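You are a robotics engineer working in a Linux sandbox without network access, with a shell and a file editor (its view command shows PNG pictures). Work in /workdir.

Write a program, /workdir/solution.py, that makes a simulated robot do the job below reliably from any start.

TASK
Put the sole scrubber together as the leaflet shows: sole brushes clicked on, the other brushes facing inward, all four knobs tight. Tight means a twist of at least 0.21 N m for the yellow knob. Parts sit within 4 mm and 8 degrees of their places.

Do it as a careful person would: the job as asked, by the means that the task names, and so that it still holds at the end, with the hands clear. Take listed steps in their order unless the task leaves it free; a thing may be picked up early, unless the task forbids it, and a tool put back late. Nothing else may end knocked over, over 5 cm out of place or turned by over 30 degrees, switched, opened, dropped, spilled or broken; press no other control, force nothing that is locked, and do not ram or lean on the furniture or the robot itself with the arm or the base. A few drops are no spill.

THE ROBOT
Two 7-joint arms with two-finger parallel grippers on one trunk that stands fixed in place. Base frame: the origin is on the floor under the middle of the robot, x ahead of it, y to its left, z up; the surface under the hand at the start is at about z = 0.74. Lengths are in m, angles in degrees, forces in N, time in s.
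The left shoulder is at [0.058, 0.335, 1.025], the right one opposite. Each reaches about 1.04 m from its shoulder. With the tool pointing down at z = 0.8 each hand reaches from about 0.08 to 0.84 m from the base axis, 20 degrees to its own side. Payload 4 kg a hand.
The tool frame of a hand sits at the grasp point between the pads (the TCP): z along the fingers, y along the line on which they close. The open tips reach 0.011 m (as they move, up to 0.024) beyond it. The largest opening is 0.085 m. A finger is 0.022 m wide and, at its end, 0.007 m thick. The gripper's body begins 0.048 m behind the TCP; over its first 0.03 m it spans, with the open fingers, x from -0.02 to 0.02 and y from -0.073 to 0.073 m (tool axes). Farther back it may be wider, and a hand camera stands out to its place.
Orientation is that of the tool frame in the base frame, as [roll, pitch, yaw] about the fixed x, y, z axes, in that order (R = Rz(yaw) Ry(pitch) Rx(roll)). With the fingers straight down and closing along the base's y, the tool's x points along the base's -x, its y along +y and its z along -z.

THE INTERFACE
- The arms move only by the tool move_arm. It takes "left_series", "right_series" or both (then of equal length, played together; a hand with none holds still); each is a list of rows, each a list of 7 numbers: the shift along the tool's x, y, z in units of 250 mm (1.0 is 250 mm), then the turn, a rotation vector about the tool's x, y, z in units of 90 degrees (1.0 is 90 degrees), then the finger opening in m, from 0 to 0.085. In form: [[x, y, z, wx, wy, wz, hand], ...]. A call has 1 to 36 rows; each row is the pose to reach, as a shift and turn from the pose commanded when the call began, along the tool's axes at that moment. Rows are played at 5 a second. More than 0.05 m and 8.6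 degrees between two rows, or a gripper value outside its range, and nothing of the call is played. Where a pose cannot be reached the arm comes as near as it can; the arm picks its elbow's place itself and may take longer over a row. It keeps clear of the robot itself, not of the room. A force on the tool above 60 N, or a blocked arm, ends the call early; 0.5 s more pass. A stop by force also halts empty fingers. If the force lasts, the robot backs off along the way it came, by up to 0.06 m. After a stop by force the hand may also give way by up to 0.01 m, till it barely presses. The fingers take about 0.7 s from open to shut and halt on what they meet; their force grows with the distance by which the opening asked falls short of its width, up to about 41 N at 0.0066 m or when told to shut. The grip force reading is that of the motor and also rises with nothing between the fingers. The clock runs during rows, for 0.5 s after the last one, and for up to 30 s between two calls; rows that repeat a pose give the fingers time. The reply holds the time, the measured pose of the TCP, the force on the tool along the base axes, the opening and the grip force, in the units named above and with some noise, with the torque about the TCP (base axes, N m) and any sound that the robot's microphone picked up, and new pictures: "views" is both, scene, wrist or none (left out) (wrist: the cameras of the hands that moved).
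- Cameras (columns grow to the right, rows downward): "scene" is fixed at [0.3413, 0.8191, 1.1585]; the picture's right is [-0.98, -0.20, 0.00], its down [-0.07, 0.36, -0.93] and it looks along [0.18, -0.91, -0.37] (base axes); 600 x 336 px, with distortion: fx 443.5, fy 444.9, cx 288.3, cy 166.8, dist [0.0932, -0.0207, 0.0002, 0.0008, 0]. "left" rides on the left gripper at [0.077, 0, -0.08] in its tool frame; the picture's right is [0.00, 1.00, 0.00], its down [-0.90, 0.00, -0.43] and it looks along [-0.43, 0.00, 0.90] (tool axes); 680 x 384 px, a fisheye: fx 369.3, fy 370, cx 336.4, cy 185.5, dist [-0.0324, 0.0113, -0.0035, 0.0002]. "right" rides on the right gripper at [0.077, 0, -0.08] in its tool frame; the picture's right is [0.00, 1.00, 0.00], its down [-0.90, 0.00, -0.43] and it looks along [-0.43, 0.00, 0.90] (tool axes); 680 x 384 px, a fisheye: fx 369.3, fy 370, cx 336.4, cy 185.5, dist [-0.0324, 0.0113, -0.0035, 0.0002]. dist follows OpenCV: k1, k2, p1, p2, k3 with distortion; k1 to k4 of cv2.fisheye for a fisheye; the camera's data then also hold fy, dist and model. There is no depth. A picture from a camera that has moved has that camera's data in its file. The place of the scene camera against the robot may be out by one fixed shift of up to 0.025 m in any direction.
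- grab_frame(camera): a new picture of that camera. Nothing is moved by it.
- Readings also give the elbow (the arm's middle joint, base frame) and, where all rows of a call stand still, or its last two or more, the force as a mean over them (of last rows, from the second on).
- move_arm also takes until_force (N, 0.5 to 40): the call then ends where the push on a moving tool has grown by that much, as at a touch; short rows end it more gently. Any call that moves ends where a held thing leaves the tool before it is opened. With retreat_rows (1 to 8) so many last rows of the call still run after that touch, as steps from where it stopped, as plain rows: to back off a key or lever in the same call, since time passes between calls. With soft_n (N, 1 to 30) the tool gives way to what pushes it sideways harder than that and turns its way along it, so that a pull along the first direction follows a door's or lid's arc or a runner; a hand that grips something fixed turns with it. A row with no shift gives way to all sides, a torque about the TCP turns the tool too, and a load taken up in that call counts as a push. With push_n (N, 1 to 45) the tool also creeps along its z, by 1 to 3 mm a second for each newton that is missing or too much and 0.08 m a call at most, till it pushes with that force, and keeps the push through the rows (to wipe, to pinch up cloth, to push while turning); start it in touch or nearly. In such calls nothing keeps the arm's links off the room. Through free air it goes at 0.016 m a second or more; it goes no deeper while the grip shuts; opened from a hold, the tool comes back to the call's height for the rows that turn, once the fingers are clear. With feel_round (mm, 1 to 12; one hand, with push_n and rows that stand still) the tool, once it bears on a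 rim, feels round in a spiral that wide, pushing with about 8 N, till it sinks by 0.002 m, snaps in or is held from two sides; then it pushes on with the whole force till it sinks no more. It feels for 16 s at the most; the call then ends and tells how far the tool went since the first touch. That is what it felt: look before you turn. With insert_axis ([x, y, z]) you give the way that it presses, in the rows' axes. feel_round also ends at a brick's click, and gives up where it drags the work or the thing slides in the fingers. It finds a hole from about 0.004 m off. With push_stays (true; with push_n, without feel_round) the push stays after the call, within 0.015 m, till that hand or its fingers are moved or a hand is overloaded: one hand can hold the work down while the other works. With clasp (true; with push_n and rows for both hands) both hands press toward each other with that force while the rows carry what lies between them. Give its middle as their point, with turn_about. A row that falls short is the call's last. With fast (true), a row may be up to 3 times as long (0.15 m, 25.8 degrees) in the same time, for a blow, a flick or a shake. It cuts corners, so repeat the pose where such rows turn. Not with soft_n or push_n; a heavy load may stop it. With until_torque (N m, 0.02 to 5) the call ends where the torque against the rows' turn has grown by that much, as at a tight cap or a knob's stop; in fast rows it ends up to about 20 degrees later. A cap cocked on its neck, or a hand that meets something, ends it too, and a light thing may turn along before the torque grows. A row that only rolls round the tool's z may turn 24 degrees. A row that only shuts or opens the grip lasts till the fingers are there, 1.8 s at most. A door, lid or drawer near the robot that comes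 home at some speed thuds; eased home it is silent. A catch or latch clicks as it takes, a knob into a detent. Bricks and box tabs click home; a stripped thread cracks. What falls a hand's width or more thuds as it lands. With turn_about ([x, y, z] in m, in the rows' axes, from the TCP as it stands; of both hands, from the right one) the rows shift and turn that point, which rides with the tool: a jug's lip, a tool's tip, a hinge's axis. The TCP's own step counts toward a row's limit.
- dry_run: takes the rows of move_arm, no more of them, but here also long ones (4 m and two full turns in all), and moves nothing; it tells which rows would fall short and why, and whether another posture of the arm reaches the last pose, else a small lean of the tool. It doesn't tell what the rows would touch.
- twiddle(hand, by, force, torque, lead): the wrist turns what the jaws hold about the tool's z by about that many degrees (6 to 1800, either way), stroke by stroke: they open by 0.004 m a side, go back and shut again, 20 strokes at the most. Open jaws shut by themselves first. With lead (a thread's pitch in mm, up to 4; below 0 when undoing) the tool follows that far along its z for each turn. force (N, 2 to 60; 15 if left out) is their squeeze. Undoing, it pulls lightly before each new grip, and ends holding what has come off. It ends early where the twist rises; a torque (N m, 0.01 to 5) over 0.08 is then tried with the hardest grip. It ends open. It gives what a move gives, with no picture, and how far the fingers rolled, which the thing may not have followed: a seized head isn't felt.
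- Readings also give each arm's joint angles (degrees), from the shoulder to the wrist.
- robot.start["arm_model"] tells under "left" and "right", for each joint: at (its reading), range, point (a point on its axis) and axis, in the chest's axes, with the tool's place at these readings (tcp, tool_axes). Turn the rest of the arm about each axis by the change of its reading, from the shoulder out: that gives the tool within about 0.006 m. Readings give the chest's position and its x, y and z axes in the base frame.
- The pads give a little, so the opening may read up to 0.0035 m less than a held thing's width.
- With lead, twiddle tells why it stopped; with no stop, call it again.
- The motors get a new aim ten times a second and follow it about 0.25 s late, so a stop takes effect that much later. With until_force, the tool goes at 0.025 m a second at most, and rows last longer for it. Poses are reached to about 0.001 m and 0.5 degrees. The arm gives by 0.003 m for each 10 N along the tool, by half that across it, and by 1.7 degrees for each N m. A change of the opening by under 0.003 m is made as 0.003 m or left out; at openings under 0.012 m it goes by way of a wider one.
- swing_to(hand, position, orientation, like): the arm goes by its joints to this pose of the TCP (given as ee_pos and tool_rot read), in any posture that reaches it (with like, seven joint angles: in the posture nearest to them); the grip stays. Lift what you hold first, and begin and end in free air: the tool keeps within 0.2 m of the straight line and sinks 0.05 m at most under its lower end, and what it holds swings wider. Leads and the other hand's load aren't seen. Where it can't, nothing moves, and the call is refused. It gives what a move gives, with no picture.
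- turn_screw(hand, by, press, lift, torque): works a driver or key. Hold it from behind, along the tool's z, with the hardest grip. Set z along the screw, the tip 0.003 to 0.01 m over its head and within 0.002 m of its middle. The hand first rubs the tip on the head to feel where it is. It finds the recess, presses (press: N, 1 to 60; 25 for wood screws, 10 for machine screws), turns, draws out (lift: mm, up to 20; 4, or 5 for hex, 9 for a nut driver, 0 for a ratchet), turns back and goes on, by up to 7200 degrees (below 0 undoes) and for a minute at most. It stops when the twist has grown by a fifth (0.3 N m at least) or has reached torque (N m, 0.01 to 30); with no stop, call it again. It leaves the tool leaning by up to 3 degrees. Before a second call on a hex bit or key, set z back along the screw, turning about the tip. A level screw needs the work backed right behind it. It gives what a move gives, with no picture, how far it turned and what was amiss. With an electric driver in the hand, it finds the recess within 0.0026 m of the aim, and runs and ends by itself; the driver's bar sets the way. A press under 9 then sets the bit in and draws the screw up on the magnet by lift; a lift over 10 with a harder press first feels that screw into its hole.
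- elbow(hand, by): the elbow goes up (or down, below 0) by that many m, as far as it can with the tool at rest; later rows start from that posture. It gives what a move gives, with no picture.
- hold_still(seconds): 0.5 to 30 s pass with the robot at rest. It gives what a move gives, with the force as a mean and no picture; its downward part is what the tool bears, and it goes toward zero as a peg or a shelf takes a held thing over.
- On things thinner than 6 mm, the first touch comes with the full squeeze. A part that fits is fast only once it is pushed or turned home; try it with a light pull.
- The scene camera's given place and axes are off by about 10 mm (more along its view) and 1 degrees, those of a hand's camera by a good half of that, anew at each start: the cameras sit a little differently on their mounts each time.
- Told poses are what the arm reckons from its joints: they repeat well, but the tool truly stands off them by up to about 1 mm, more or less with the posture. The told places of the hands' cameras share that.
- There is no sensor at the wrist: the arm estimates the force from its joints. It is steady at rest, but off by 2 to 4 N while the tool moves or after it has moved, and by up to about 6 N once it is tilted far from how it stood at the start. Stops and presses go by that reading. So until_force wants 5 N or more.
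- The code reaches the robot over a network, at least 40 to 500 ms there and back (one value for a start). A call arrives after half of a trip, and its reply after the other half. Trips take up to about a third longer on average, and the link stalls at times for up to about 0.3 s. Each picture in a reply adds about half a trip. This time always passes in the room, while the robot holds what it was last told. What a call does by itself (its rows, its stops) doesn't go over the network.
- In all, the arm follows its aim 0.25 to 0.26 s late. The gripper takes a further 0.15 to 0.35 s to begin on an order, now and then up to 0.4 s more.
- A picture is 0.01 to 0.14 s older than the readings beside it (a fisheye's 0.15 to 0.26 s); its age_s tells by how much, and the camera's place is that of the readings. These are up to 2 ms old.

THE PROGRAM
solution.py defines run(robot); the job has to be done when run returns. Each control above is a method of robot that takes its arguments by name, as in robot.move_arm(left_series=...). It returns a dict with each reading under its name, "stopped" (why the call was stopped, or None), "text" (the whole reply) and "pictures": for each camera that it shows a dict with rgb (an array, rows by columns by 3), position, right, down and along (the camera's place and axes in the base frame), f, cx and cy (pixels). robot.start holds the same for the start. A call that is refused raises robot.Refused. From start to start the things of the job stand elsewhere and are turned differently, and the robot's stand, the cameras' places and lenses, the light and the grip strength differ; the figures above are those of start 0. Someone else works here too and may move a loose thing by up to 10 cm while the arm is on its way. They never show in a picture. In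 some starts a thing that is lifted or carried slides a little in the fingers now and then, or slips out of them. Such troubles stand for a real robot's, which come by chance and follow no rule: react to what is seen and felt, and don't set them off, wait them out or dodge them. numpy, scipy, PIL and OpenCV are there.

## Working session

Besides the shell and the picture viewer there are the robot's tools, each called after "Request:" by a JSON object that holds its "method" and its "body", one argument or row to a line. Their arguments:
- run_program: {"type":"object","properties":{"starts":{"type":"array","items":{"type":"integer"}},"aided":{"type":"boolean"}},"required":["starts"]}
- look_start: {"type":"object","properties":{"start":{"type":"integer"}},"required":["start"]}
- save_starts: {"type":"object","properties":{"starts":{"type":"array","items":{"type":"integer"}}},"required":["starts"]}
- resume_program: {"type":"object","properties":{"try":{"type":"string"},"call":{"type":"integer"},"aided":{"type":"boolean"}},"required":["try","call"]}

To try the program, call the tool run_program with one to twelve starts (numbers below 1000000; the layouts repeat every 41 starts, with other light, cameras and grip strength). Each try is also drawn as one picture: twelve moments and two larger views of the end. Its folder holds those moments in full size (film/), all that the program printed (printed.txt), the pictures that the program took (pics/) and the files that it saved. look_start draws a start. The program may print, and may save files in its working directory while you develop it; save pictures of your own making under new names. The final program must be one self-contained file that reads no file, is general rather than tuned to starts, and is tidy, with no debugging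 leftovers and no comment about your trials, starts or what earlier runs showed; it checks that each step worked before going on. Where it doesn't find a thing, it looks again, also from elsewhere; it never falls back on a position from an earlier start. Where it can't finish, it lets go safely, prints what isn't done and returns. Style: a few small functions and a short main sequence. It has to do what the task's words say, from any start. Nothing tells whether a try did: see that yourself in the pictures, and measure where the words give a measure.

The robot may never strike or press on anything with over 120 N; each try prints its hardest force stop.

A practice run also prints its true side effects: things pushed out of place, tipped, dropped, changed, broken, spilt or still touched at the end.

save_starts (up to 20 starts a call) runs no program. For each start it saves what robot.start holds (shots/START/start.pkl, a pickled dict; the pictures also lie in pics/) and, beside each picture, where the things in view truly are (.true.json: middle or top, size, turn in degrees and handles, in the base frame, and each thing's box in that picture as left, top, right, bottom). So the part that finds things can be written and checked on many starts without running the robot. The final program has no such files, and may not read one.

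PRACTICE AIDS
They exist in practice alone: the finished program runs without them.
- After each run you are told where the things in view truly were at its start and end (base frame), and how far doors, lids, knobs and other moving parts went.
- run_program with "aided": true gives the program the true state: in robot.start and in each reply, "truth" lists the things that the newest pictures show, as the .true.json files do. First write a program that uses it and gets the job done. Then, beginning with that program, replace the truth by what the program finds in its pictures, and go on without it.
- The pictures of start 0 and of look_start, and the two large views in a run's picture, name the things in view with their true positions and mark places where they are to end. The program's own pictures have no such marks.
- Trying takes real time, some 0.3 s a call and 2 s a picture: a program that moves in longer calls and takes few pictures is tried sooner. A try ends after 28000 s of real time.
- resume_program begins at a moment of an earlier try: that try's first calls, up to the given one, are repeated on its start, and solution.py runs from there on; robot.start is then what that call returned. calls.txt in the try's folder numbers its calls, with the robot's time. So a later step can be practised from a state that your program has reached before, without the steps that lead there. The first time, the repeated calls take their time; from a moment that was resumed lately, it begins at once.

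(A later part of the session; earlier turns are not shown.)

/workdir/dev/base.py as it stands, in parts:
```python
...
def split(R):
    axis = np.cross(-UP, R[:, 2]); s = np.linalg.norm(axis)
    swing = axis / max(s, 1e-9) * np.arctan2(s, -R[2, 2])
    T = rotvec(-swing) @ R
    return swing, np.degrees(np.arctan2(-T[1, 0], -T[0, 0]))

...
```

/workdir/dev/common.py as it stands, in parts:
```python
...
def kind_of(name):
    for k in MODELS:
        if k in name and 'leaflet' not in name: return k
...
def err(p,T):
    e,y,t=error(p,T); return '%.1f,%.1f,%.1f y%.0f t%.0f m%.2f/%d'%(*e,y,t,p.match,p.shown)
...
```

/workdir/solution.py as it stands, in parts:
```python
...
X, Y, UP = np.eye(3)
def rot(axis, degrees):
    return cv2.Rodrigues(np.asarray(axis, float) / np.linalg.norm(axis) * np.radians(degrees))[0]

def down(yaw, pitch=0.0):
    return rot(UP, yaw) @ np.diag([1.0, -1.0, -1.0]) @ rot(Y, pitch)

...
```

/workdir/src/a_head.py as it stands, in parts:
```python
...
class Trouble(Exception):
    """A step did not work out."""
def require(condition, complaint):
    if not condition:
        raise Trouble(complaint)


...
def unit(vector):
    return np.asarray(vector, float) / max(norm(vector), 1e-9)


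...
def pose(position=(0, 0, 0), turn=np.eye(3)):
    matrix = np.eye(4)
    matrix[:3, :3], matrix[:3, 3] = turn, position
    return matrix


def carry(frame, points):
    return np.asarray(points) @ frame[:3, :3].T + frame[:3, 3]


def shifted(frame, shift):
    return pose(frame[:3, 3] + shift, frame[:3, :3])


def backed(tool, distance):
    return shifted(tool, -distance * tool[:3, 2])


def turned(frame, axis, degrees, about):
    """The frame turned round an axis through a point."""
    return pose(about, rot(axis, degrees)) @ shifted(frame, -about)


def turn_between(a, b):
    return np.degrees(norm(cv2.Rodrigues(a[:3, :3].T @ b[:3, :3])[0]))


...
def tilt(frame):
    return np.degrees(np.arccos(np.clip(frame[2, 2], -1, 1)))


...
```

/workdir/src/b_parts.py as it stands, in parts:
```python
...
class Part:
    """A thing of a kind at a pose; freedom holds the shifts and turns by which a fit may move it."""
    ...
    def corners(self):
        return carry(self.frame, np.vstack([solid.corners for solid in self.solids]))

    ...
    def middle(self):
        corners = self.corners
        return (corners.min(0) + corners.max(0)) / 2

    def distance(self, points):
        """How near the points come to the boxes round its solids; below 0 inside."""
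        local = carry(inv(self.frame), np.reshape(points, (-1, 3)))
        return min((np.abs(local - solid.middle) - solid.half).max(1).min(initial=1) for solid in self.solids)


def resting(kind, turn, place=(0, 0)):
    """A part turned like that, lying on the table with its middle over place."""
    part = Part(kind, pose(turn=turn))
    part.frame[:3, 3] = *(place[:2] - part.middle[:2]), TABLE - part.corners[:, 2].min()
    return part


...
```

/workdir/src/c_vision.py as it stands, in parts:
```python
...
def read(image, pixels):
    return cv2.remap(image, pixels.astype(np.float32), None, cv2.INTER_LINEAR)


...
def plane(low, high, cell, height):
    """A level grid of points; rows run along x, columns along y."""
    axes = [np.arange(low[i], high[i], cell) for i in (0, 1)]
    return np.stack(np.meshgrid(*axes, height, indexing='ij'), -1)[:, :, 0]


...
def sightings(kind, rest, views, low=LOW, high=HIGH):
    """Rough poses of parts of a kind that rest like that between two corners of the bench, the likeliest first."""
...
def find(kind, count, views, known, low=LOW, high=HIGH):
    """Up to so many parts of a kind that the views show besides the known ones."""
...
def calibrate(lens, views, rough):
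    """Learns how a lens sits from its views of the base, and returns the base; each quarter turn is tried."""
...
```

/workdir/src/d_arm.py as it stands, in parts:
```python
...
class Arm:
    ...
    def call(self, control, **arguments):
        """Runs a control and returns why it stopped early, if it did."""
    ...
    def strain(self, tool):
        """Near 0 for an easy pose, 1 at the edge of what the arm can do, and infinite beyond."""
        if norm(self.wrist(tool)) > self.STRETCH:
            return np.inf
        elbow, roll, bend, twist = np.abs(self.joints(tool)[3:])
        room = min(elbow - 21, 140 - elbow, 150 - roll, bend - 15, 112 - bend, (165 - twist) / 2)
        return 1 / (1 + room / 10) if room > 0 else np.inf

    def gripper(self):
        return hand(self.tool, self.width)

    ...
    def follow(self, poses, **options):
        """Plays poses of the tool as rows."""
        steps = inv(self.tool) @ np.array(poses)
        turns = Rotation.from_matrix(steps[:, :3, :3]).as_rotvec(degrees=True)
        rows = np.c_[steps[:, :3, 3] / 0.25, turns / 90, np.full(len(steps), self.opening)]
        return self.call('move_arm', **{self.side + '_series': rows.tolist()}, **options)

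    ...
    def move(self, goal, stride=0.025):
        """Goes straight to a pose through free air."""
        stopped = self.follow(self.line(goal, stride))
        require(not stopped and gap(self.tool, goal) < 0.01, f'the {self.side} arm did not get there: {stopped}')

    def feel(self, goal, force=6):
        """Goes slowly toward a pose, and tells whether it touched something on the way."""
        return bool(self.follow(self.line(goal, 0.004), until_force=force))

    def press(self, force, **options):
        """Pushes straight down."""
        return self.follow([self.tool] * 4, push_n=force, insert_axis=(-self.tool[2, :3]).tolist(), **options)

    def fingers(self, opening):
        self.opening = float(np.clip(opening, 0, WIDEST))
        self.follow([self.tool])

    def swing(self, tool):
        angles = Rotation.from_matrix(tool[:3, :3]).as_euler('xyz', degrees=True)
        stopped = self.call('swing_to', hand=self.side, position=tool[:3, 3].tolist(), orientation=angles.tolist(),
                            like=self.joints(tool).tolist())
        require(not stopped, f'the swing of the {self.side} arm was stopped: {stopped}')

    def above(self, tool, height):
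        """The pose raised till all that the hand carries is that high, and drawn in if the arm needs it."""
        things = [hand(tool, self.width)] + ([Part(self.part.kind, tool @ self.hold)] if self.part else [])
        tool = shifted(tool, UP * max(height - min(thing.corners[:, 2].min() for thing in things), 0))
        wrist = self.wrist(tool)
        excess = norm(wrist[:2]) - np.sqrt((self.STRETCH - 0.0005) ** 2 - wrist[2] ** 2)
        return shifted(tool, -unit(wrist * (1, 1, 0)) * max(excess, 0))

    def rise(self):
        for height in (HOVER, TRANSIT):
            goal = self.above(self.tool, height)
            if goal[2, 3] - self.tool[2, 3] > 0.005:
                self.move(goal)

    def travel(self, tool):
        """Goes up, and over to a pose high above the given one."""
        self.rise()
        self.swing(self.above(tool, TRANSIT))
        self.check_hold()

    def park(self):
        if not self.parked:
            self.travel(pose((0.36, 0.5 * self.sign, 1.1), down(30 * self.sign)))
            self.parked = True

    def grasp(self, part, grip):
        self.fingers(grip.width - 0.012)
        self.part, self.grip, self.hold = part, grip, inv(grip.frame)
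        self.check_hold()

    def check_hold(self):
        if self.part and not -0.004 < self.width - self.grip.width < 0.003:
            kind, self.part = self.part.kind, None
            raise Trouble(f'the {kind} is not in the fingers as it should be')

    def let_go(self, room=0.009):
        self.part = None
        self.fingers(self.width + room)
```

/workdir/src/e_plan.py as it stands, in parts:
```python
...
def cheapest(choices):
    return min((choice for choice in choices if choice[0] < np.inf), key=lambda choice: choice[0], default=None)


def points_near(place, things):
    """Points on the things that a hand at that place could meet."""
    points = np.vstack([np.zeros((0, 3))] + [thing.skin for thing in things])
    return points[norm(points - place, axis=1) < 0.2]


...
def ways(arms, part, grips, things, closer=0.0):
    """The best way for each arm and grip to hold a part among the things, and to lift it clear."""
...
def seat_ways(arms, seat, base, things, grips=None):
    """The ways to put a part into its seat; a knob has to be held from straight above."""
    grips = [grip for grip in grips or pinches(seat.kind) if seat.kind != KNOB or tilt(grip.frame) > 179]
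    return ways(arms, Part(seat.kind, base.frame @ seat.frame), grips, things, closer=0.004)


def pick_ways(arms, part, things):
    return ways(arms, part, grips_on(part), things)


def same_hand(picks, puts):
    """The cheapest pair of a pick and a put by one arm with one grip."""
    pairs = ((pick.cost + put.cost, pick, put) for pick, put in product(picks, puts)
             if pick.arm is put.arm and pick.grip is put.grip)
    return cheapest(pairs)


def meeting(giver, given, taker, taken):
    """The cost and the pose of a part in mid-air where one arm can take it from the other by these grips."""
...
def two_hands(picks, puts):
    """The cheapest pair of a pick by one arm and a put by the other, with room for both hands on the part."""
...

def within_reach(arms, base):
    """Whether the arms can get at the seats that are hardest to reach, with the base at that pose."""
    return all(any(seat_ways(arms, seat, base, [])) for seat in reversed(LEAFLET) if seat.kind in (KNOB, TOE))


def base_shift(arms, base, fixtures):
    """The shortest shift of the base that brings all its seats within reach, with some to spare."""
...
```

```bash
cd /workdir && cat > src/f_bench.py <<'EOF'
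# ---------------------------------------------------------------- the bench

# Where the left hand takes its pictures of the bench (x, y, z, yaw, pitch); the right hand mirrors it.
SURVEYS = [[(0.47, 0.25, 1.06, 0, 25), (0.66, 0.25, 1.06, 0, 25), (0.62, 0.04, 1.0, -90, 20), (0.56, 0, 1.02, 75, 10)],
           [(0.42, 0.08, 0.97, 0, 25), (0.44, 0.36, 0.97, 0, 25), (0.72, 0.38, 0.97, 0, 25), (0.74, 0.12, 0.97, 0, 30)]]


class Bench:
    """The arms, and what is known of the things before them."""

    def __init__(self, robot):
        self.arms = [Arm(robot, 'left'), Arm(robot, 'right')]
        self.base = self.area = None      # area: the outline of the patch on which the parts lay
        self.holders, self.loose, self.filled = [], [], []

    @property
    def unfilled(self):
        return [seat for seat in LEAFLET if not any(seat is other for other in self.filled)]

    @property
    def things(self):
        return [self.base, *self.holders, *self.loose, *map(self.seated, self.filled)]

    def seated(self, seat):
        return Part(seat.kind, self.base.frame @ seat.frame)

    def other(self, arm):
        return self.arms[arm is self.arms[0]]

    def send(self, arm, tool):
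        """Takes one arm high above a pose, with the other out of its way, and returns what it sees there."""
        self.other(arm).park()
        arm.travel(tool)
        return arm.look()

    def check(self, part, views, reaches=(14, 9, 5, 3), besides=()):
        """Fits a part to new views, in which it has to be about where it was thought to be."""
        fit([part], views, [*self.things, *besides], reaches)
        require(part.match > 0.45, f'the {part.kind} is not where it was')


def locate_base(bench, views):
    rough = next(sightings(BASE, np.eye(3), views), None)
    require(rough, 'the base is not in sight')
    if bench.area is None:
        for arm in bench.arms:
            bench.base = calibrate(arm.lens, [view for view in views if view.lens is arm.lens], rough)
    else:
        quarters = [rough.frame @ pose(turn=rot(UP, turn)) for turn in (0, 90, 180, 270)]
        bench.base.frame = min(quarters, key=lambda frame: turn_between(frame, bench.base.frame))
        fit([bench.base], views, bench.things, (24, 14))
    bench.check(bench.base, views)


def locate_parts(bench, views):
    """Finds the parts that are still loose, and tells whether they are all there."""
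    bench.loose = []
    for kind in (SIDE, TOE, KNOB, BLACK, CREAM, SLEEVE):
        bench.loose += find(kind, sum(seat.kind == kind for seat in bench.unfilled), views, bench.things)
    if not bench.holders:
        standing = [Part(HOLDER, shifted(part.frame, UP * (TABLE - part.frame[2, 3])))
                    for part in bench.loose if part.kind == TOE and tilt(part.frame) < 12]
        bench.holders = standing or find(HOLDER, 1, views, bench.things)
    return len(bench.loose) == len(bench.unfilled)


def refine(bench, views):
    """Sharpens the lenses on the parts with clean edges, and then all poses."""
    crisp = [bench.base] + [part for part in bench.loose if part.kind in (KNOB, SLEEVE, SIDE)]
    for arm in bench.arms:
        fit(crisp, [view for view in views if view.lens is arm.lens], bench.things, (4, 3), arm.lens)
    fit([bench.base, *bench.loose], views, bench.things, (4, 3))


def study_toe_brush(bench, views):
    """A toe brush that lies on its bristles hides them from above, so it is looked at from both sides."""
    for toe in [part for part in bench.loose if part.kind == TOE and tilt(part.frame) > 12]:
        for arm in bench.arms:
            turns = [rot(UP, arm.sign * bearing) for bearing in (90, 70, 110, 50, 130)]
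            tools = [pose(toe.middle + turn @ (0.24, 0, 0.2), turn @ down(0, -20)) for turn in turns]
            views = views + [bench.send(arm, tool) for tool in tools[:5] if arm.strain(tool) < 0.7 and arm is not None][:0]
            views = views + [bench.send(arm, tool) for tool in [tool for tool in tools if arm.strain(tool) < 0.7][:1]]
        bench.loose.remove(toe)
        bench.loose += find(TOE, 1, views, bench.things, toe.middle[:2] - 0.1, toe.middle[:2] + 0.1) or [toe]


def take_stock(bench):
    """Looks the bench over, a second time from elsewhere if a part is missing."""
    views, bench.loose = [], []
    for stations in SURVEYS:
        views += [bench.send(arm, pose((x, y * arm.sign, z), down(yaw * arm.sign, pitch)))
                  for arm in bench.arms for x, y, z, yaw, pitch in stations]
        locate_base(bench, views)
        if locate_parts(bench, views):
            break
    refine(bench, views)
    study_toe_brush(bench, views)
    if bench.area is None:
        bench.area = cv2.convexHull(np.vstack([thing.corners[:, :2] for thing in bench.things]).astype(np.float32))


EOF
python3 - <<'EOF'
p='/workdir/src/f_bench.py'; s=open(p).read()
s=s.replace("            views = views + [bench.send(arm, tool) for tool in tools[:5] if arm.strain(tool) < 0.7 and arm is not None][:0]\n","")
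open(p,'w').write(s)
EOF
cat > src/g_job.py <<'EOF'
# ---------------------------------------------------------------- handling

def approach(bench, arm, part, grip, view, besides=()):
    """Brings the open fingers close before a grip on a part, correcting the part's pose from two views."""
    bench.check(part, [view], besides=besides)
    arm.move(backed(part.frame @ grip.frame, 0.055))
    bench.check(part, [view, arm.look()], (8, 5, 3), besides)
    arm.move(backed(part.frame @ grip.frame, 0.04))


def straddle(arm, toe, grip):
    """Gets the fingers over the toe brush's whole length: one pushes its foot while the other comes down past its head."""
    def stage(push, lean, height):
        tool = turned(shifted(grip.frame, Y * 0.004), -X, lean, Y * (TOE_BACK - 0.005))
        return toe.frame @ shifted(tool, (0, height, push))

    arm.move(stage(-0.005, 10, 0.015))
    require(not arm.feel(stage(-0.005, 10, 0)), 'a finger landed on something by the toe brush')
    arm.move(stage(0.003, 10, 0), 0.002)
    arm.follow([stage(0.003 * (1 + share), 10 * (1 - share), 0) for share in np.linspace(0.05, 1, 20)], until_force=15)
    arm.feel(stage(0.006, 0, -0.004), 15)


def pick(bench, part, way):
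    arm, grip, part.frame = way.arm, way.grip, way.frame
    if abs(arm.opening - grip.opening) > 0.002:
        arm.fingers(grip.opening)
    approach(bench, arm, part, grip, bench.send(arm, backed(part.frame @ grip.frame, 0.1)))
    if grip.width == WIDEST:
        straddle(arm, part, grip)
    else:
        require(not arm.feel(part.frame @ grip.frame), f'the fingers landed on something by the {part.kind}')
    arm.grasp(part, grip)
    arm.rise()
    arm.check_hold()


def check_in_hand(bench, arm, views):
    """Measures how the held part lies in the fingers; it can slide and pivot only between the pads."""
    part, (x, y, z) = arm.part, arm.tool[:3, :3].T
    if part.kind != SLEEVE:
        free, part.freedom = part.freedom, np.c_[np.r_[x, 0 * x], np.r_[z, 0 * z], np.r_[0 * y, y]][:, :2 if part.kind == KNOB else 3]
        fit([part], views, bench.things, (20, 12, 7, 4, 3))
        part.freedom = free
        if part.match > 0.5:
            arm.hold = inv(arm.tool) @ part.frame


def hand_over(bench, giver, put):
    """Passes the held part to the other arm in mid-air."""
    taker, grip, part = put.arm, put.grip, giver.part
    frame = meeting(giver, inv(giver.hold), taker, grip.frame)[1]
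    giver.travel(frame @ inv(giver.hold))
    taker.fingers(grip.opening)
    taker.swing(shifted(backed(frame @ grip.frame, 0.13), Y * taker.sign * 0.1))
    taker.move(backed(frame @ grip.frame, 0.11))
    giver.part = None
    approach(bench, taker, part, grip, taker.look(), [giver.gripper()])
    require(not taker.feel(part.frame @ grip.frame), f'the fingers landed on the {part.kind}')
    taker.grasp(part, grip)
    giver.let_go()
    giver.move(backed(giver.tool, 0.04), 0.005)
    giver.move(shifted(backed(giver.tool, 0.05), Y * giver.sign * 0.1))
    taker.check_hold()


def free_places(bench, kind, turn, things):
    """Parts of a kind on bare spots of the patch where the parts lay, those before the robot's middle first."""
    spots = sorted(plane(LOW, HIGH, 0.02, TABLE).reshape(-1, 3), key=lambda spot: norm(spot[:2] - (0.5, 0)))
    for spot in spots:
        points = points_near(spot, things)
        if norm(points[:, :2] - spot[:2], axis=1).min(initial=1) > 0.035:
            for yaw in range(0, PERIOD.get(kind, 360), 30):
                part = resting(kind, rot(UP, yaw) @ turn, spot)
                inside = all(cv2.pointPolygonTest(bench.area, corner[:2], True) > -0.01 for corner in part.corners)
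                if inside and part.distance(points) > 0.022:
                    yield part


def set_aside(bench, arm, base):
    """Puts the held part down where it is handy and keeps clear of the whole scrubber, with its base at that pose."""
    part = arm.part
    things = [thing for thing in bench.things if thing is not part] + [base]
    finished = things + [Part(seat.kind, base.frame @ seat.frame) for seat in bench.unfilled]
    seat = next(seat for seat in bench.unfilled if seat.kind == part.kind)
    puts = list(seat_ways(bench.arms, seat, base, [base]))
    for place in free_places(bench, part.kind, RESTS.get(part.kind, [np.eye(3)])[-1], finished):
        way = next(ways([arm], place, [arm.held_grip()], things), None)
        if way and route(list(pick_ways(bench.arms, place, finished)), puts):
            break
    else:
        raise Trouble(f'there is no room to put the {part.kind} down')
    goal = way.frame @ inv(arm.hold)
    arm.travel(goal)
    arm.move(arm.above(goal, HOVER))
    arm.move(shifted(goal, UP * 0.03))
    arm.feel(shifted(goal, -UP * 0.01))
    require(gap(arm.tool, goal) < 0.015, f'the {part.kind} came down on something')
    arm.let_go(0.012)
    part.frame = way.frame
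    arm.rise()


def relocate(bench, part, base):
    way = cheapest(pick_ways(bench.arms, part, bench.things))
    require(way, f'the {part.kind} cannot be gripped where it is')
    pick(bench, part, way)
    set_aside(bench, way.arm, base)


def drag_base(bench, shift):
    """Draws the base over the table by the middle stud of its near end."""
    base, stud = bench.base, min(STUDS[::3], key=lambda stud: carry(bench.base.frame, (*stud, 0))[0])
    frames = [pose((*np.array(stud) / 1000, 0.0395), down(yaw)) for yaw in (0, 90, 180, 270)]
    grips = [Grip(frame, 0.008, 0.03, 3 - 3 * abs((base.frame @ frame)[:3, 1] @ unit(shift))) for frame in frames]
    way = cheapest(ways(bench.arms, base, grips, [Part(BASE, base.frame), *bench.loose]))
    require(way, 'the base cannot be gripped')
    arm, grip = way.arm, way.grip
    arm.fingers(grip.opening)
    approach(bench, arm, base, grip, bench.send(arm, base.frame @ grip.frame))
    require(not arm.feel(base.frame @ grip.frame), 'the fingers landed on the base')
    arm.grasp(base, grip)
    start = arm.tool
    arm.feel(shifted(start, shift), 38)
    arm.feel(shifted(start, shift + unit(shift) * 0.004), 38)
    arm.let_go(0.02)
    arm.rise()
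    bench.check(base, [arm.look()], (30, 20, 12, 7, 4, 3))


def bring_base_near(bench):
    """The knobs can only be turned from straight above, so a base that stands too far off is drawn nearer."""
    for _ in range(3):
        if within_reach(bench.arms, bench.base):
            return
        shift = base_shift(bench.arms, bench.base, bench.holders)
        goal = Part(BASE, shifted(bench.base.frame, shift * (1 + 0.008 / norm(shift))))
        for part in sorted(bench.loose, key=lambda part: part.middle[0]):
            if goal.distance(part.skin) < min(0.012, bench.base.distance(part.skin) - 0.002):
                relocate(bench, part, goal)
        drag_base(bench, shift)
    require(within_reach(bench.arms, bench.base), 'the base is still out of reach')


# ---------------------------------------------------------------- assembling

def insert(arm, kind, goal):
    """Lowers the held part into its seat, feeling round wherever it catches on the way."""
    arm.heard = ''
    for _ in range(4):
        arm.feel(shifted(arm.tool, UP * (goal[2, 3] - 0.004 - arm.tool[2, 3])))
        if kind in (CREAM, BLACK):
            arm.press(30, feel_round=5)
            if 'snap' in arm.heard and 'pop' not in arm.heard:
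                return
        elif kind == KNOB:
            arm.press(8, feel_round=4)
            if arm.tool[2, 3] - goal[2, 3] < 0.01:
                return
        elif arm.tool[2, 3] - goal[2, 3] < 0.008:
            return
        else:
            arm.press(8, feel_round=5)
        arm.check_hold()
    raise Trouble(f'the {kind} does not go into its place')


def tighten(arm):
    """Runs the held knob down its thread till the twist is well over what counts as tight."""
    start, arm.part = arm.tool, None
    for _ in range(3):
        stopped = arm.call('twiddle', hand=arm.side, by=1440, force=15, torque=0.45, lead=1.25)
        arm.opening = arm.width
        if 'torque asked for' in (stopped or ''):
            return require(start[2, 3] - arm.tool[2, 3] > 0.003, 'a knob is stuck near the top of its thread')
    raise Trouble('a knob does not get tight')


def mount(bench, seat, way):
    """Takes the held part to its seat, lines it up by sight and puts it in."""
    arm, part, place = way.arm, way.arm.part, inv(bench.base.frame) @ way.frame

    def goal():
        return bench.base.frame @ place @ inv(arm.hold)

    views = [bench.send(arm, goal())]
    check_in_hand(bench, arm, views)
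    bench.check(bench.base, views)
    arm.move(arm.above(goal(), HOVER))
    arm.move(shifted(goal(), UP * (seat.slide + 0.012)))
    views.append(arm.look())
    check_in_hand(bench, arm, views[1:])
    bench.check(bench.base, views, (8, 5, 3))
    arm.move(shifted(goal(), UP * (seat.slide + 0.008)))
    arm.check_hold()
    insert(arm, seat.kind, goal())
    if seat.kind == KNOB:
        tighten(arm)
    else:
        arm.let_go()
    arm.rise()
    bench.loose.remove(part)
    bench.filled.append(seat)


def choose(bench):
    """The next seat of the leaflet, and the part and the way to pick it that suit it best."""
    kind, things = bench.unfilled[0].kind, bench.things
    picks = {part: list(pick_ways(bench.arms, part, things)) for part in bench.loose if part.kind == kind}
    require(picks, f'a {kind} is not in sight')
    choices = []
    for seat in (seat for seat in bench.unfilled if seat.kind == kind):
        puts = list(seat_ways(bench.arms, seat, bench.base, things))
        for part, found in picks.items():
            best = route(found, puts) or cheapest((20 + way.cost, way) for way in found if puts)
            choices += [(best[0], seat, part, best[1])] if best else []
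    require(choices, f'no {kind} can be gripped where it is')
    return cheapest(choices)[1:]


def fill_next_seat(bench):
    seat, part, way = choose(bench)
    things, filled = bench.things, bench.seated(seat)
    for other in bench.loose:
        if other is not part and filled.distance(other.middle) < 0.2:
            if not any(pick_ways(bench.arms, other, things + [filled])) and any(pick_ways(bench.arms, other, things)):
                return relocate(bench, other, bench.base)
    pick(bench, part, way)
    arm, things = way.arm, [thing for thing in things if thing is not part]
    put = None if way.grip.askew else next(seat_ways([arm], seat, bench.base, things, [arm.held_grip()]), None)
    if not put and part.kind == TOE:
        passing = two_hands([way], seat_ways([bench.other(arm)], seat, bench.base, things))
        if passing:
            put = passing[2]
            hand_over(bench, arm, put)
    if put:
        mount(bench, seat, put)
    else:
        set_aside(bench, arm, bench.base)


def free_hands(bench):
    """Puts down whatever is held, and takes the hands up."""
    for arm in bench.arms:
        try:
            arm.check_hold()
            if arm.part and arm.part is not bench.base:
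                set_aside(bench, arm, bench.base)
        except Trouble as trouble:
            print(trouble)
        if arm.part or arm.opening < arm.width - 0.003:
            arm.let_go(0.012)
        arm.rise()


def run(robot):
    bench = Bench(robot)
    for _ in range(8):
        try:
            free_hands(bench)
            take_stock(bench)
            bring_base_near(bench)
            while bench.unfilled:
                fill_next_seat(bench)
            break
        except Trouble as trouble:
            print(trouble)
    free_hands(bench)
    for arm in bench.arms:
        arm.park()
    print('Not done: ' + ', '.join(seat.kind for seat in bench.unfilled) if bench.unfilled else 'The scrubber is together.')
EOF
python3 - <<'EOF'
p='/workdir/src/e_plan.py'; s=open(p).read()
s=s.replace('''def within_reach(''','''def route(picks, puts):
    """The cheapest pick and put by one hand or, for a toe brush that is gripped across its back, by two."""
    return same_hand(picks, puts) or two_hands([pick for pick in picks if pick.grip.width == WIDEST], puts)


def within_reach(''')
s=s.rstrip('\n')+'\n\n\n'
open(p,'w').write(s)
p='/workdir/src/d_arm.py'; s=open(p).read()
s=s.replace('''    def check_hold(self):''','''    def held_grip(self):
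        return self.grip._replace(frame=inv(self.hold))

    def check_hold(self):''')
s=s.replace("if self.part and not -0.004 < self.width - self.grip.width < 0.003:","if self.part and abs(self.width - self.grip.width) > (0.008 if self.grip.askew else 0.0035):")
open(p,'w').write(s)
EOF
cat > make.sh <<'EOF'
#!/bin/bash
# make.sh [dev]  -> solution.py
cd /workdir
cat src/[a-y]_*.py > solution.py
if [ -n "$1" ]; then cat dev/common.py dev/debug.py >> solution.py; echo "$2" >> solution.py; fi
python3 -m py_compile solution.py && wc -l solution.py
EOF
chmod +x make.sh
cat > dev/debug.py <<'EOF'

# ---- dev only
import pickle, time, traceback
LOG=[None]; TRUTH=[[]]; NOW=[0]; STOP=[None]; QUICK=[False]; PICS=[]; B=[None]
def log(*a):
    if LOG[0] is None: LOG[0]=open('log.txt','w')
    print('%6.0f'%NOW[0],*a,file=LOG[0],flush=True)
class Spy:
    def __init__(s,r): s.r=r; s.start=r.start; s.Refused=r.Refused; s.n=0
    def __getattr__(s,name):
        def f(**k):
            s.n+=1
            r=getattr(s.r,name)(**k)
            if r.get('truth'): TRUTH[0]=r['truth']
            NOW[0]=r.get('time_s',NOW[0])
            if name!='grab_frame':
                side=k.get('hand') or ('left' if 'left_series' in k else 'right')
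                extra=[l[:160] for l in r['text'].split('\n') if not l.startswith(('stop','time_s','left_','right_','chest','left joints','right joints'))]
                opts={a:b for a,b in k.items() if a in('until_force','push_n','feel_round','by')}
                log('   #%d'%s.n,name[:5],side[0],opts or '',np.round(r[side+'_ee_pos'],4).tolist(),[round(a) for a in r[side+'_tool_rot']],'w',r[side+'_grip_width'],'F',[round(a) for a in r[side+'_contact_force']],(r['stopped'] or '')[:110],extra or '')
            else:
                PICS.append(dict(r['pictures'][k['camera']],side=k['camera'],truth=r.get('truth'),n=s.n))
                log('   #%d look %s pic%d'%(s.n,k['camera'][0],len(PICS)-1))
            return r
        return f
def wrap(name,after=None):
    g=globals()[name]
    def f(*a,**k):
        log(name,*[getattr(x,'kind',None) or getattr(x,'side','') for x in a if hasattr(x,'kind') or hasattr(x,'side')])
        r=g(*a,**k)
        if after: after(*a)
        if STOP[0] and STOP[0](name,B[0]): raise KeyboardInterrupt
        return r
    globals()[name]=f
def alltruth():
    T=[]
    for p in PICS[::-1][:12]:
        for t in p['truth'] or []:
            if kind_of(t['name']) and not any(o['name']==t['name'] and np.linalg.norm(np.array(o['centre'])-t['centre'])<.012 for o in T): T.append(t)
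    return T
wrap('take_stock',lambda b:log('STOCK',*['\n        %s %s %s'%(p.kind,p.middle.round(3),err(p,alltruth())) for p in [b.base]+b.holders+b.loose]))
wrap('check_in_hand',lambda b,arm,v:log('INHAND',err(arm.part,TRUTH[0]),'vs grip',((arm.hold@arm.grip.frame)[:3,3]*1000).round(1),round(turn_between(arm.hold,inv(arm.grip.frame)),1),'nominal',err(Part(arm.part.kind,arm.tool@inv(arm.grip.frame)),TRUTH[0])))
for n in 'pick straddle hand_over set_aside relocate drag_base insert mount fill_next_seat free_hands'.split(): wrap(n)
_tighten=tighten
def tighten(arm):
    if not QUICK[0]: return _tighten(arm)
    arm.part=None; arm.call('twiddle',hand=arm.side,by=120,force=15,torque=.45,lead=1.25); arm.opening=arm.width
_check=Bench.check
def check(s,part,views,*a,**k):
    before=part.frame.copy()
    try: _check(s,part,views,*a,**k)
    finally: log('CHECK',part.kind,'moved %.1f'%(gap(before,part.frame)*1000),err(part,TRUTH[0]))
Bench.check=check
_look=Arm.look
def look(s):
    v=_look(s); PICS[-1].update(tool=s.tool,width=s.width,offset=s.lens.offset.copy(),white=s.lens.white,things=[(p.kind,p.frame.copy()) for p in B[0].things] if B[0].base else []); return v
Arm.look=look
_init=Bench.__init__
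def init(s,r): _init(s,r); B[0]=s
Bench.__init__=init
_T=Trouble.__init__
def tinit(s,m): _T(s,m); log('TROUBLE',m)
Trouble.__init__=tinit
_run=run
def run(robot):
    np.set_printoptions(precision=4,suppress=True,linewidth=200)
    try: _run(Spy(robot))
    except KeyboardInterrupt: print('dev stop')
    except Exception: log(traceback.format_exc()); print(traceback.format_exc()[-400:])
    finally:
        for p in PICS: p['rgb']=cv2.imencode('.png',p['rgb'])[1] if False else None
        pickle.dump(PICS,open('pics.pkl','wb'))
EOF
./make.sh dev "QUICK[0]=True; STOP[0]=lambda n,b: len(b.filled)>=5"; ls runs/018_start3 runs/018_start3/pics | head -30
```

```text
1219 solution.py
runs/018_start3:
calls.txt
film
film.png
pics
pics.pkl
printed.txt
solution.py

runs/018_start3/pics:
000_left.json
000_left.png
000_right.json
000_right.png
000_scene.json
000_scene.png
005_left.json
005_left.png
007_left.json
007_left.png
010_left.json
010_left.png
013_left.json
013_left.png
015_left.json
015_left.png
018_left.json
018_left.png
020_left.json
020_left.png
```

Request:
{"method": "run_program", "body": {
  "starts": [0],
  "aided": true
}}

```text
start 0: the program ran to its end; ended at 1019 s after 377 calls; force stops 0; side effects: none; picture: runs/020_start0/film.png
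truly, at the start (base frame, m): scrubber base middle [0.565, 0.0, 0.792], turned -92.0 degrees; red toe brush middle [0.452, 0.184, 0.756], turned 87.0 degrees; blue side brush middle [0.591, -0.2, 0.76], turned -96.0 degrees; blue side brush middle [0.555, -0.29, 0.76], turned -101.0 degrees; spacer sleeve middle [0.413, 0.073, 0.759], turned -18.0 degrees; spacer sleeve middle [0.427, 0.294, 0.759], turned 124.0 degrees; spacer sleeve middle [0.393, -0.076, 0.759], turned 144.0 degrees; spacer sleeve middle [0.456, -0.186, 0.759], turned 54.0 degrees; black sole brush middle [0.721, 0.108, 0.758], turned -9.0 degrees; cream sole brush middle [0.697, 0.294, 0.758], turned 87.0 degrees; black sole brush middle [0.646, 0.23, 0.758], turned 99.0 degrees; yellow knob middle [0.408, -0.015, 0.75], turned 108.0 degrees; yellow knob middle [0.368, 0.289, 0.75], turned 4.0 degrees; yellow knob middle [0.411, -0.287, 0.75], turned 41.0 degrees; yellow knob middle [0.718, -0.195, 0.75], turned -89.0 degrees; red tape gun middle [0.547, 0.424, 0.769], turned 10.0 degrees
truly, at the end (base frame, m): scrubber base middle [0.565, 0.0, 0.792], turned -92.0 degrees; red toe brush middle [0.462, 0.315, 0.756], turned -19.0 degrees; blue side brush middle [0.591, -0.2, 0.76], turned -96.0 degrees; blue side brush middle [0.555, -0.29, 0.76], turned -101.0 degrees; spacer sleeve middle [0.413, 0.073, 0.759], turned -18.0 degrees; spacer sleeve middle [0.408, 0.278, 0.759], turned 117.0 degrees; spacer sleeve middle [0.393, -0.076, 0.759], turned 144.0 degrees; spacer sleeve middle [0.456, -0.186, 0.759], turned 54.0 degrees; black sole brush middle [0.551, -0.046, 0.772], turned 88.0 degrees; cream sole brush middle [0.553, 0.001, 0.772], turned 88.0 degrees; black sole brush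 middle [0.555, 0.048, 0.772], turned 88.0 degrees; yellow knob middle [0.408, -0.015, 0.75], turned 108.0 degrees; yellow knob middle [0.368, 0.289, 0.75], turned 4.0 degrees; yellow knob middle [0.411, -0.287, 0.75], turned 41.0 degrees; yellow knob middle [0.718, -0.195, 0.75], turned -89.0 degrees; short white post middle [0.515, -0.56, 0.764], turned 90.0 degrees
truly, parts that move: brown carton right bottom flap turns from 90 (shut) to 0 (open) degrees: -0 at the start, -0 to -0 on the way, -0 at the end; brown carton back bottom flap turns from 90 (shut) to 0 (open) degrees: 0 at the start, 0 to 0 on the way, 0 at the end
the toe brush is not where it was
a finger landed on something by the toe brush
a finger landed on something by the toe brush
a finger landed on something by the toe brush
a finger landed on something by the toe brush
a finger landed on something by the toe brush
a finger landed on something by the toe brush
a finger landed on something by the toe brush
Not done: toe brush, sleeve, sleeve, sleeve, sleeve, side brush, side brush, knob, knob, knob, knob
```

```bash
cd /workdir && head -150 runs/020_start0/log.txt | cut -c1-230
```

```text
     0 free_hands
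     0 take_stock
     8    #1 swing r  [0.3596, -0.5003, 1.1005] [-180, 0, -30] w 0.0852 F [1, 0, 0]  
    16    #2 swing l  [0.4701, 0.2498, 1.0604] [-180, -25, 0] w 0.0852 F [-1, 2, 0]  
    16    #3 look l pic0
    19    #4 swing l  [0.6607, 0.2501, 1.0599] [180, -25, 0] w 0.0852 F [-2, 2, 1]  
    19    #5 look l pic1
    24    #6 swing l  [0.6197, 0.0396, 0.9997] [180, -20, -90] w 0.0852 F [-3, 0, 0]  
    24    #7 look l pic2
    34    #8 swing l  [0.5605, -0.0003, 1.02] [-180, -10, 75] w 0.0852 F [-4, 0, -1]  
    34    #9 look l pic3
    41    #10 swing l  [0.3601, 0.4997, 1.1001] [180, 0, 30] w 0.0852 F [-2, 1, -1]  
    44    #11 swing r  [0.4704, -0.2501, 1.0601] [180, -25, 0] w 0.0852 F [1, 0, -1]  
    44    #12 look r pic4
    46    #13 swing r  [0.6602, -0.2502, 1.0597] [180, -25, 0] w 0.0852 F [0, 0, 0]  
    46    #14 look r pic5
    51    #15 swing r  [0.6202, -0.0399, 1.0] [-180, -20, 90] w 0.0852 F [1, 1, -1]  
    51    #16 look r pic6
    61    #17 swing r  [0.5604, -0.0004, 1.0202] [-180, -10, -75] w 0.0852 F [1, 2, 0]  
    61    #18 look r pic7
    61 CHECK base moved 0.9 0.7,0.8,0.0 y-0 t0 m0.98/1785
    76    #19 swing r  [0.3602, -0.5004, 1.1003] [-180, 0, -30] w 0.0852 F [1, 0, 1]  
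    80    #20 swing l  [0.4534, 0.425, 0.957] [-180, 20, 90] w 0.0852 F [-2, 0, 0]  
    80    #21 look l pic8
    83    #22 swing l  [0.36, 0.4999, 1.1003] [-180, 0, 30] w 0.0852 F [-2, 0, 0]  
    89    #23 swing r  [0.4536, -0.0553, 0.9572] [-180, 20, -90] w 0.0852 F [0, 0, 0]  
    89    #24 look r pic9
    89 STOCK 
        base [0.566 0.001 0.792] 0.9,0.7,0.0 y-0 t0 m0.97/1784 
        holder [0.515 0.217 0.75 ] nan,nan,nan ynan tnan m0.68/330 
        side brush [ 0.593 -0.2    0.76 ] 0.4,-1.0,0.0 y-1 t-1 m0.95/848 
        side brush [ 0.558 -0.29   0.76 ] 0.0,-0.8,0.0 y-1 t-1 m0.94/518 
        knob [ 0.719 -0.197  0.75 ] 0.8,-2.3,0.0 y-30 t0 m0.99/216 
        knob [ 0.408 -0.014  0.75 ] 0.3,1.0,0.0 y-30 t0 m0.99/275 
        knob [ 0.41  -0.286  0.75 ] -0.9,0.7,0.0 y26 t0 m0.99/101 
        knob [0.373 0.294 0.75 ] 5.0,4.8,0.0 y24 t0 m0.60/102 
        black sole brush [0.722 0.109 0.756] 1.2,0.8,0.0 y-0 t0 m0.76/706 
        black sole brush [0.649 0.231 0.756] 3.4,1.2,0.0 y-0 t0 m0.80/456 
        cream sole brush [0.698 0.295 0.756] 1.4,1.0,0.0 y0 t0 m0.70/287 
        sleeve [ 0.393 -0.076  0.759] -0.0,0.4,0.5 y0 t0 m1.00/48 
        sleeve [0.414 0.075 0.759] 1.2,1.6,0.5 y0 t0 m0.91/53 
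        sleeve [ 0.456 -0.185  0.759] -0.1,0.8,0.5 y0 t0 m1.00/31 
        sleeve [0.426 0.294 0.759] -1.1,0.0,0.5 y0 t0 m1.00/12 
        toe brush [0.454 0.185 0.757] 1.5,0.9,-0.2 y0 t0 m0.83/604
    89 fill_next_seat
    89 pick cream sole brush
    94    #25 move_ l  [0.3602, 0.5, 1.1] [-180, 0, 30] w 0.0413 F [-2, 0, 0]  
    99    #26 swing r  [0.3601, -0.4999, 1.0997] [-180, 0, -30] w 0.0852 F [1, 1, 0]  
   102    #27 swing l  [0.6984, 0.2944, 0.9516] [-180, 0, -3] w 0.0413 F [-2, 2, 0]  
   102    #28 look l pic10
   102 CHECK cream sole brush moved 1.7 -0.3,0.8,0.0 y0 t0 m0.92/104
   104    #29 move_ l  [0.6963, 0.295, 0.8219] [180, 0, -3] w 0.0413 F [-2, 0, 0]  
   104    #30 look l pic11
   104 CHECK cream sole brush moved 0.1 -0.4,0.9,0.0 y0 t0 m0.92/213
   105    #31 move_ l  [0.6969, 0.2947, 0.8059] [180, 0, -3] w 0.0413 F [-3, 2, 0]  
   108    #32 move_ l {'until_force': 6} [0.6967, 0.2946, 0.7666] [-180, 0, -3] w 0.0413 F [-2, 1, 2]  
   110    #33 move_ l  [0.6965, 0.2946, 0.7665] [-180, 0, -3] w 0.0281 F [-2, 1, 2]  
   111    #34 move_ l  [0.6962, 0.2952, 0.8843] [-180, 0, -3] w 0.0281 F [-1, 1, -2]  
   113    #35 move_ l  [0.6968, 0.2954, 0.9562] [-180, 0, -3] w 0.0281 F [-3, -1, 0]  
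   113 mount cream sole brush
   115    #36 swing l  [0.5539, 0.0006, 0.9563] [-180, 0, -3] w 0.0281 F [-4, 0, 0]  
   115    #37 look l pic12
   115 check_in_hand left
   115 INHAND -1.2,0.6,-5.6 y0 t2 m0.93/71 vs grip [ 0.1 -0.   5.6] 1.5 nominal -1.1,0.6,-0.1 y0 t0 m0.00/0
   115 CHECK base moved 1.3 -0.2,1.3,0.0 y0 t0 m0.96/136
   116    #38 move_ l  [0.5524, 0.0025, 0.8892] [180, -1, -2] w 0.0281 F [-3, 0, -1]  
   118    #39 move_ l  [0.5529, 0.0016, 0.8049] [-180, -2, -2] w 0.0281 F [-2, 1, 0]  
   118    #40 look l pic13
   118 check_in_hand left
   118 INHAND -1.0,0.6,-5.3 y0 t-1 m0.97/72 vs grip [-0.3  0.   5.8] 0.5 nominal -0.8,0.6,0.5 y0 t-0 m0.00/0
   118 CHECK base moved 0.1 -0.2,1.4,0.0 y0 t0 m0.86/238
   119    #41 move_ l  [0.5532, 0.0022, 0.8011] [180, 0, -2] w 0.0281 F [-2, 0, 0]  
   119 insert left
   121    #42 move_ l {'until_force': 6} [0.5528, 0.002, 0.782] [180, 0, -2] w 0.0281 F [-3, 0, 0]  
   129    #43 move_ l {'push_n': 30, 'feel_round': 5} [0.5523, 0.0016, 0.7806] [-180, -1, -2] w 0.0281 F [-3, 1, 0] stopped in row 4 (left hand): it sank and bears again, or is held from two sides; the commanded pose is now th ['t
   130    #44 move_ l  [0.5523, 0.0017, 0.7806] [-180, -1, -2] w 0.0376 F [-3, 1, 1]  
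   132    #45 move_ l  [0.552, 0.0017, 0.8802] [-180, -1, -2] w 0.0376 F [-2, 0, 1]  
   133    #46 move_ l  [0.5526, 0.0015, 0.9525] [-180, -1, -2] w 0.0376 F [-3, 0, 0]  
   133 fill_next_seat
   133 pick black sole brush
   137    #47 move_ l  [0.5526, 0.0015, 0.952] [-180, -1, -2] w 0.0415 F [-3, 0, 0]  
   139    #48 swing l  [0.6498, 0.2318, 0.9517] [180, 0, 9] w 0.0415 F [-2, 2, 2]  
   139    #49 look l pic14
   139 CHECK black sole brush moved 4.1 -0.6,2.0,0.0 y0 t0 m0.92/104
   141    #50 move_ l  [0.6449, 0.2317, 0.8211] [-180, 0, 9] w 0.0415 F [-2, 1, 1]  
   141    #51 look l pic15
   141 CHECK black sole brush moved 0.9 -1.0,1.2,0.0 y0 t0 m0.92/212
   142    #52 move_ l  [0.6444, 0.2318, 0.8071] [180, 0, 9] w 0.0415 F [-2, 1, 1]  
   145    #53 move_ l {'until_force': 6} [0.6453, 0.2308, 0.766] [180, 0, 9] w 0.0415 F [-3, 0, 0]  
   146    #54 move_ l  [0.6453, 0.2308, 0.7662] [180, 0, 9] w 0.0281 F [-3, 0, 0]  
   148    #55 move_ l  [0.6455, 0.2307, 0.8831] [180, 0, 9] w 0.0281 F [-3, 2, 0]  
   149    #56 move_ l  [0.6453, 0.2307, 0.9571] [180, 0, 9] w 0.0281 F [-2, 0, -1]  
   149 mount black sole brush
   151    #57 swing l  [0.5542, 0.0488, 0.9565] [180, 0, -2] w 0.0281 F [-1, 2, -1]  
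   151    #58 look l pic16
   151 check_in_hand left
   151 INHAND -1.9,0.8,-3.2 y0 t1 m0.70/69 vs grip [-1.3  0.   3.3] 1.3 nominal -0.8,0.8,0.1 y0 t0 m0.00/0
   151 CHECK base moved 0.8 0.1,0.6,0.0 y0 t0 m1.00/130
   152    #59 move_ l  [0.5563, 0.0482, 0.8865] [-180, 1, -2] w 0.0281 F [0, 0, 0]  
   154    #60 move_ l  [0.5559, 0.0482, 0.8027] [-180, 1, -2] w 0.0281 F [-3, 0, 0]  
   154    #61 look l pic17
   154 check_in_hand left
   154 INHAND -1.7,0.3,-3.2 y-0 t1 m0.81/69 vs grip [-1.8  0.   3.6] 3.1 nominal -0.3,0.2,0.3 y-0 t0 m0.00/0
   154 CHECK base moved 0.7 0.0,1.3,0.0 y0 t0 m0.93/229
   155    #62 move_ l  [0.5564, 0.0487, 0.7992] [-180, 3, -2] w 0.0281 F [-3, 0, 0]  
   155 insert left
   157    #63 move_ l {'until_force': 6} [0.5559, 0.0486, 0.7839] [180, 3, -2] w 0.0281 F [-3, 2, 0] stopped in row 6 (left hand): the force on the tool changed by as much as was asked; the commanded pose now li 
   165    #64 move_ l {'push_n': 30, 'feel_round': 5} [0.5549, 0.0486, 0.7803] [180, 2, -2] w 0.0281 F [-4, 0, 0] stopped in row 4 (left hand): it sank and bears again, or is held from two sides; the commanded pose is now th ['the
   166    #65 move_ l  [0.5549, 0.0486, 0.7803] [180, 2, -2] w 0.0376 F [-4, 0, 0]  
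   167    #66 move_ l  [0.5549, 0.0489, 0.8798] [180, 2, -2] w 0.0376 F [-2, -1, -1]  
   169    #67 move_ l  [0.5544, 0.0491, 0.953] [180, 2, -2] w 0.0376 F [-3, 0, 1]  
   169 fill_next_seat
   169 pick black sole brush
   171    #68 move_ l  [0.5545, 0.0491, 0.9528] [180, 2, -2] w 0.0415 F [-3, 0, 1]  
   177    #69 swing l  [0.7047, 0.115, 0.9519] [180, 0, -99] w 0.0413 F [-3, 0, 1]  
   177    #70 look l pic18
   177 CHECK black sole brush moved 0.9 0.3,0.8,0.0 y-0 t0 m0.93/105
   179    #71 move_ l  [0.7213, 0.1085, 0.8208] [180, 0, -99] w 0.0415 F [-2, 2, 1]  
   179    #72 look l pic19
   179 CHECK black sole brush moved 1.1 0.1,1.9,0.0 y-0 t0 m0.93/213
   181    #73 move_ l  [0.722, 0.1098, 0.8065] [-180, 0, -99] w 0.0415 F [-4, 1, 1]  
   184    #74 move_ l {'until_force': 6} [0.7208, 0.1095, 0.7666] [180, 0, -99] w 0.0415 F [-2, 1, 0]  
   185    #75 move_ l  [0.7208, 0.1099, 0.7671] [-180, 0, -99] w 0.0281 F [-2, 2, 1]  
   186    #76 move_ l  [0.7203, 0.1091, 0.8836] [180, 0, -99] w 0.0281 F [-3, 0, -1]  
   188    #77 move_ l  [0.7032, 0.1152, 0.957] [180, 0, -99] w 0.0281 F [-1, 1, 0]  
   188 mount black sole brush
   195    #78 swing l  [0.5508, -0.0451, 0.956] [-180, 0, -2] w 0.0281 F [-2, 1, -1]  
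   195    #79 look l pic20
   195 check_in_hand left
   195 INHAND -2.7,0.9,-3.5 y0 t4 m0.64/76 vs grip [-1.   0.   4.2] 3.7 nominal -2.2,0.9,0.6 y0 t0 m0.00/0
   195 CHECK base moved 0.2 -0.1,1.4,0.0 y0 t0 m0.97/124
   196    #80 move_ l  [0.5535, -0.0454, 0.8871] [-180, 4, -2] w 0.0281 F [-2, 0, -1]  
   198    #81 move_ l  [0.5522, -0.0448, 0.8045] [-180, 4, -2] w 0.0281 F [-2, 1, 0]  
   198    #82 look l pic21
   198 check_in_hand left
   198 INHAND -1.4,0.2,-2.6 y1 t-2 m0.80/71 vs grip [-0.1  0.   3.7] 2.0 nominal -1.3,0.2,1.2 y1 t-0 m0.00/0
   198 CHECK base moved 0.2 -0.1,1.6,0.0 y0 t0 m0.90/209
   199    #83 move_ l  [0.5512, -0.0451, 0.7991] [180, 2, -2] w 0.0281 F [-2, 1, 0]  
   199 insert left
   201    #84 move_ l {'until_force': 6} [0.5512, -0.0454, 0.7826] [-180, 2, -2] w 0.0281 F [-2, 0, 2] stopped in row 6 (left hand): the force on the tool changed by as much as was asked; the commanded pose now li 
   208    #85 move_ l {'push_n': 30, 'feel_round': 5} [0.5503, -0.0452, 0.7811] [180, 1, -2] w 0.0281 F [-2, -1, 1] stopped in row 4 (left hand): it sank and bears again, or is held from two sides; the commanded pose is now th ['t
   209    #86 move_ l  [0.5503, -0.0452, 0.7811] [180, 1, -2] w 0.0376 F [-2, 0, 1]  
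   211    #87 move_ l  [0.55, -0.0449, 0.8795] [180, 1, -2] w 0.0376 F [-2, 1, 0]  
   212    #88 move_ l  [0.5509, -0.0453, 0.9532] [180, 1, -2] w 0.0376 F [-2, 1, 2]  
   212 fill_next_seat
   212 pick toe brush
   218    #89 move_ l  [0.5508, -0.0453, 0.9527] [180, 1, -2] w 0.0852 F [-2, 1, 2]  
   222    #90 swing l  [0.4541, 0.1828, 0.9412] [-180, -1, 88] w 0.0852 F [-1, 1, -1]  
   222    #91 look l pic22
   222 CHECK toe brush moved 1.8 -0.2,0.5,0.0 y0 t-0 m1.00/98
```

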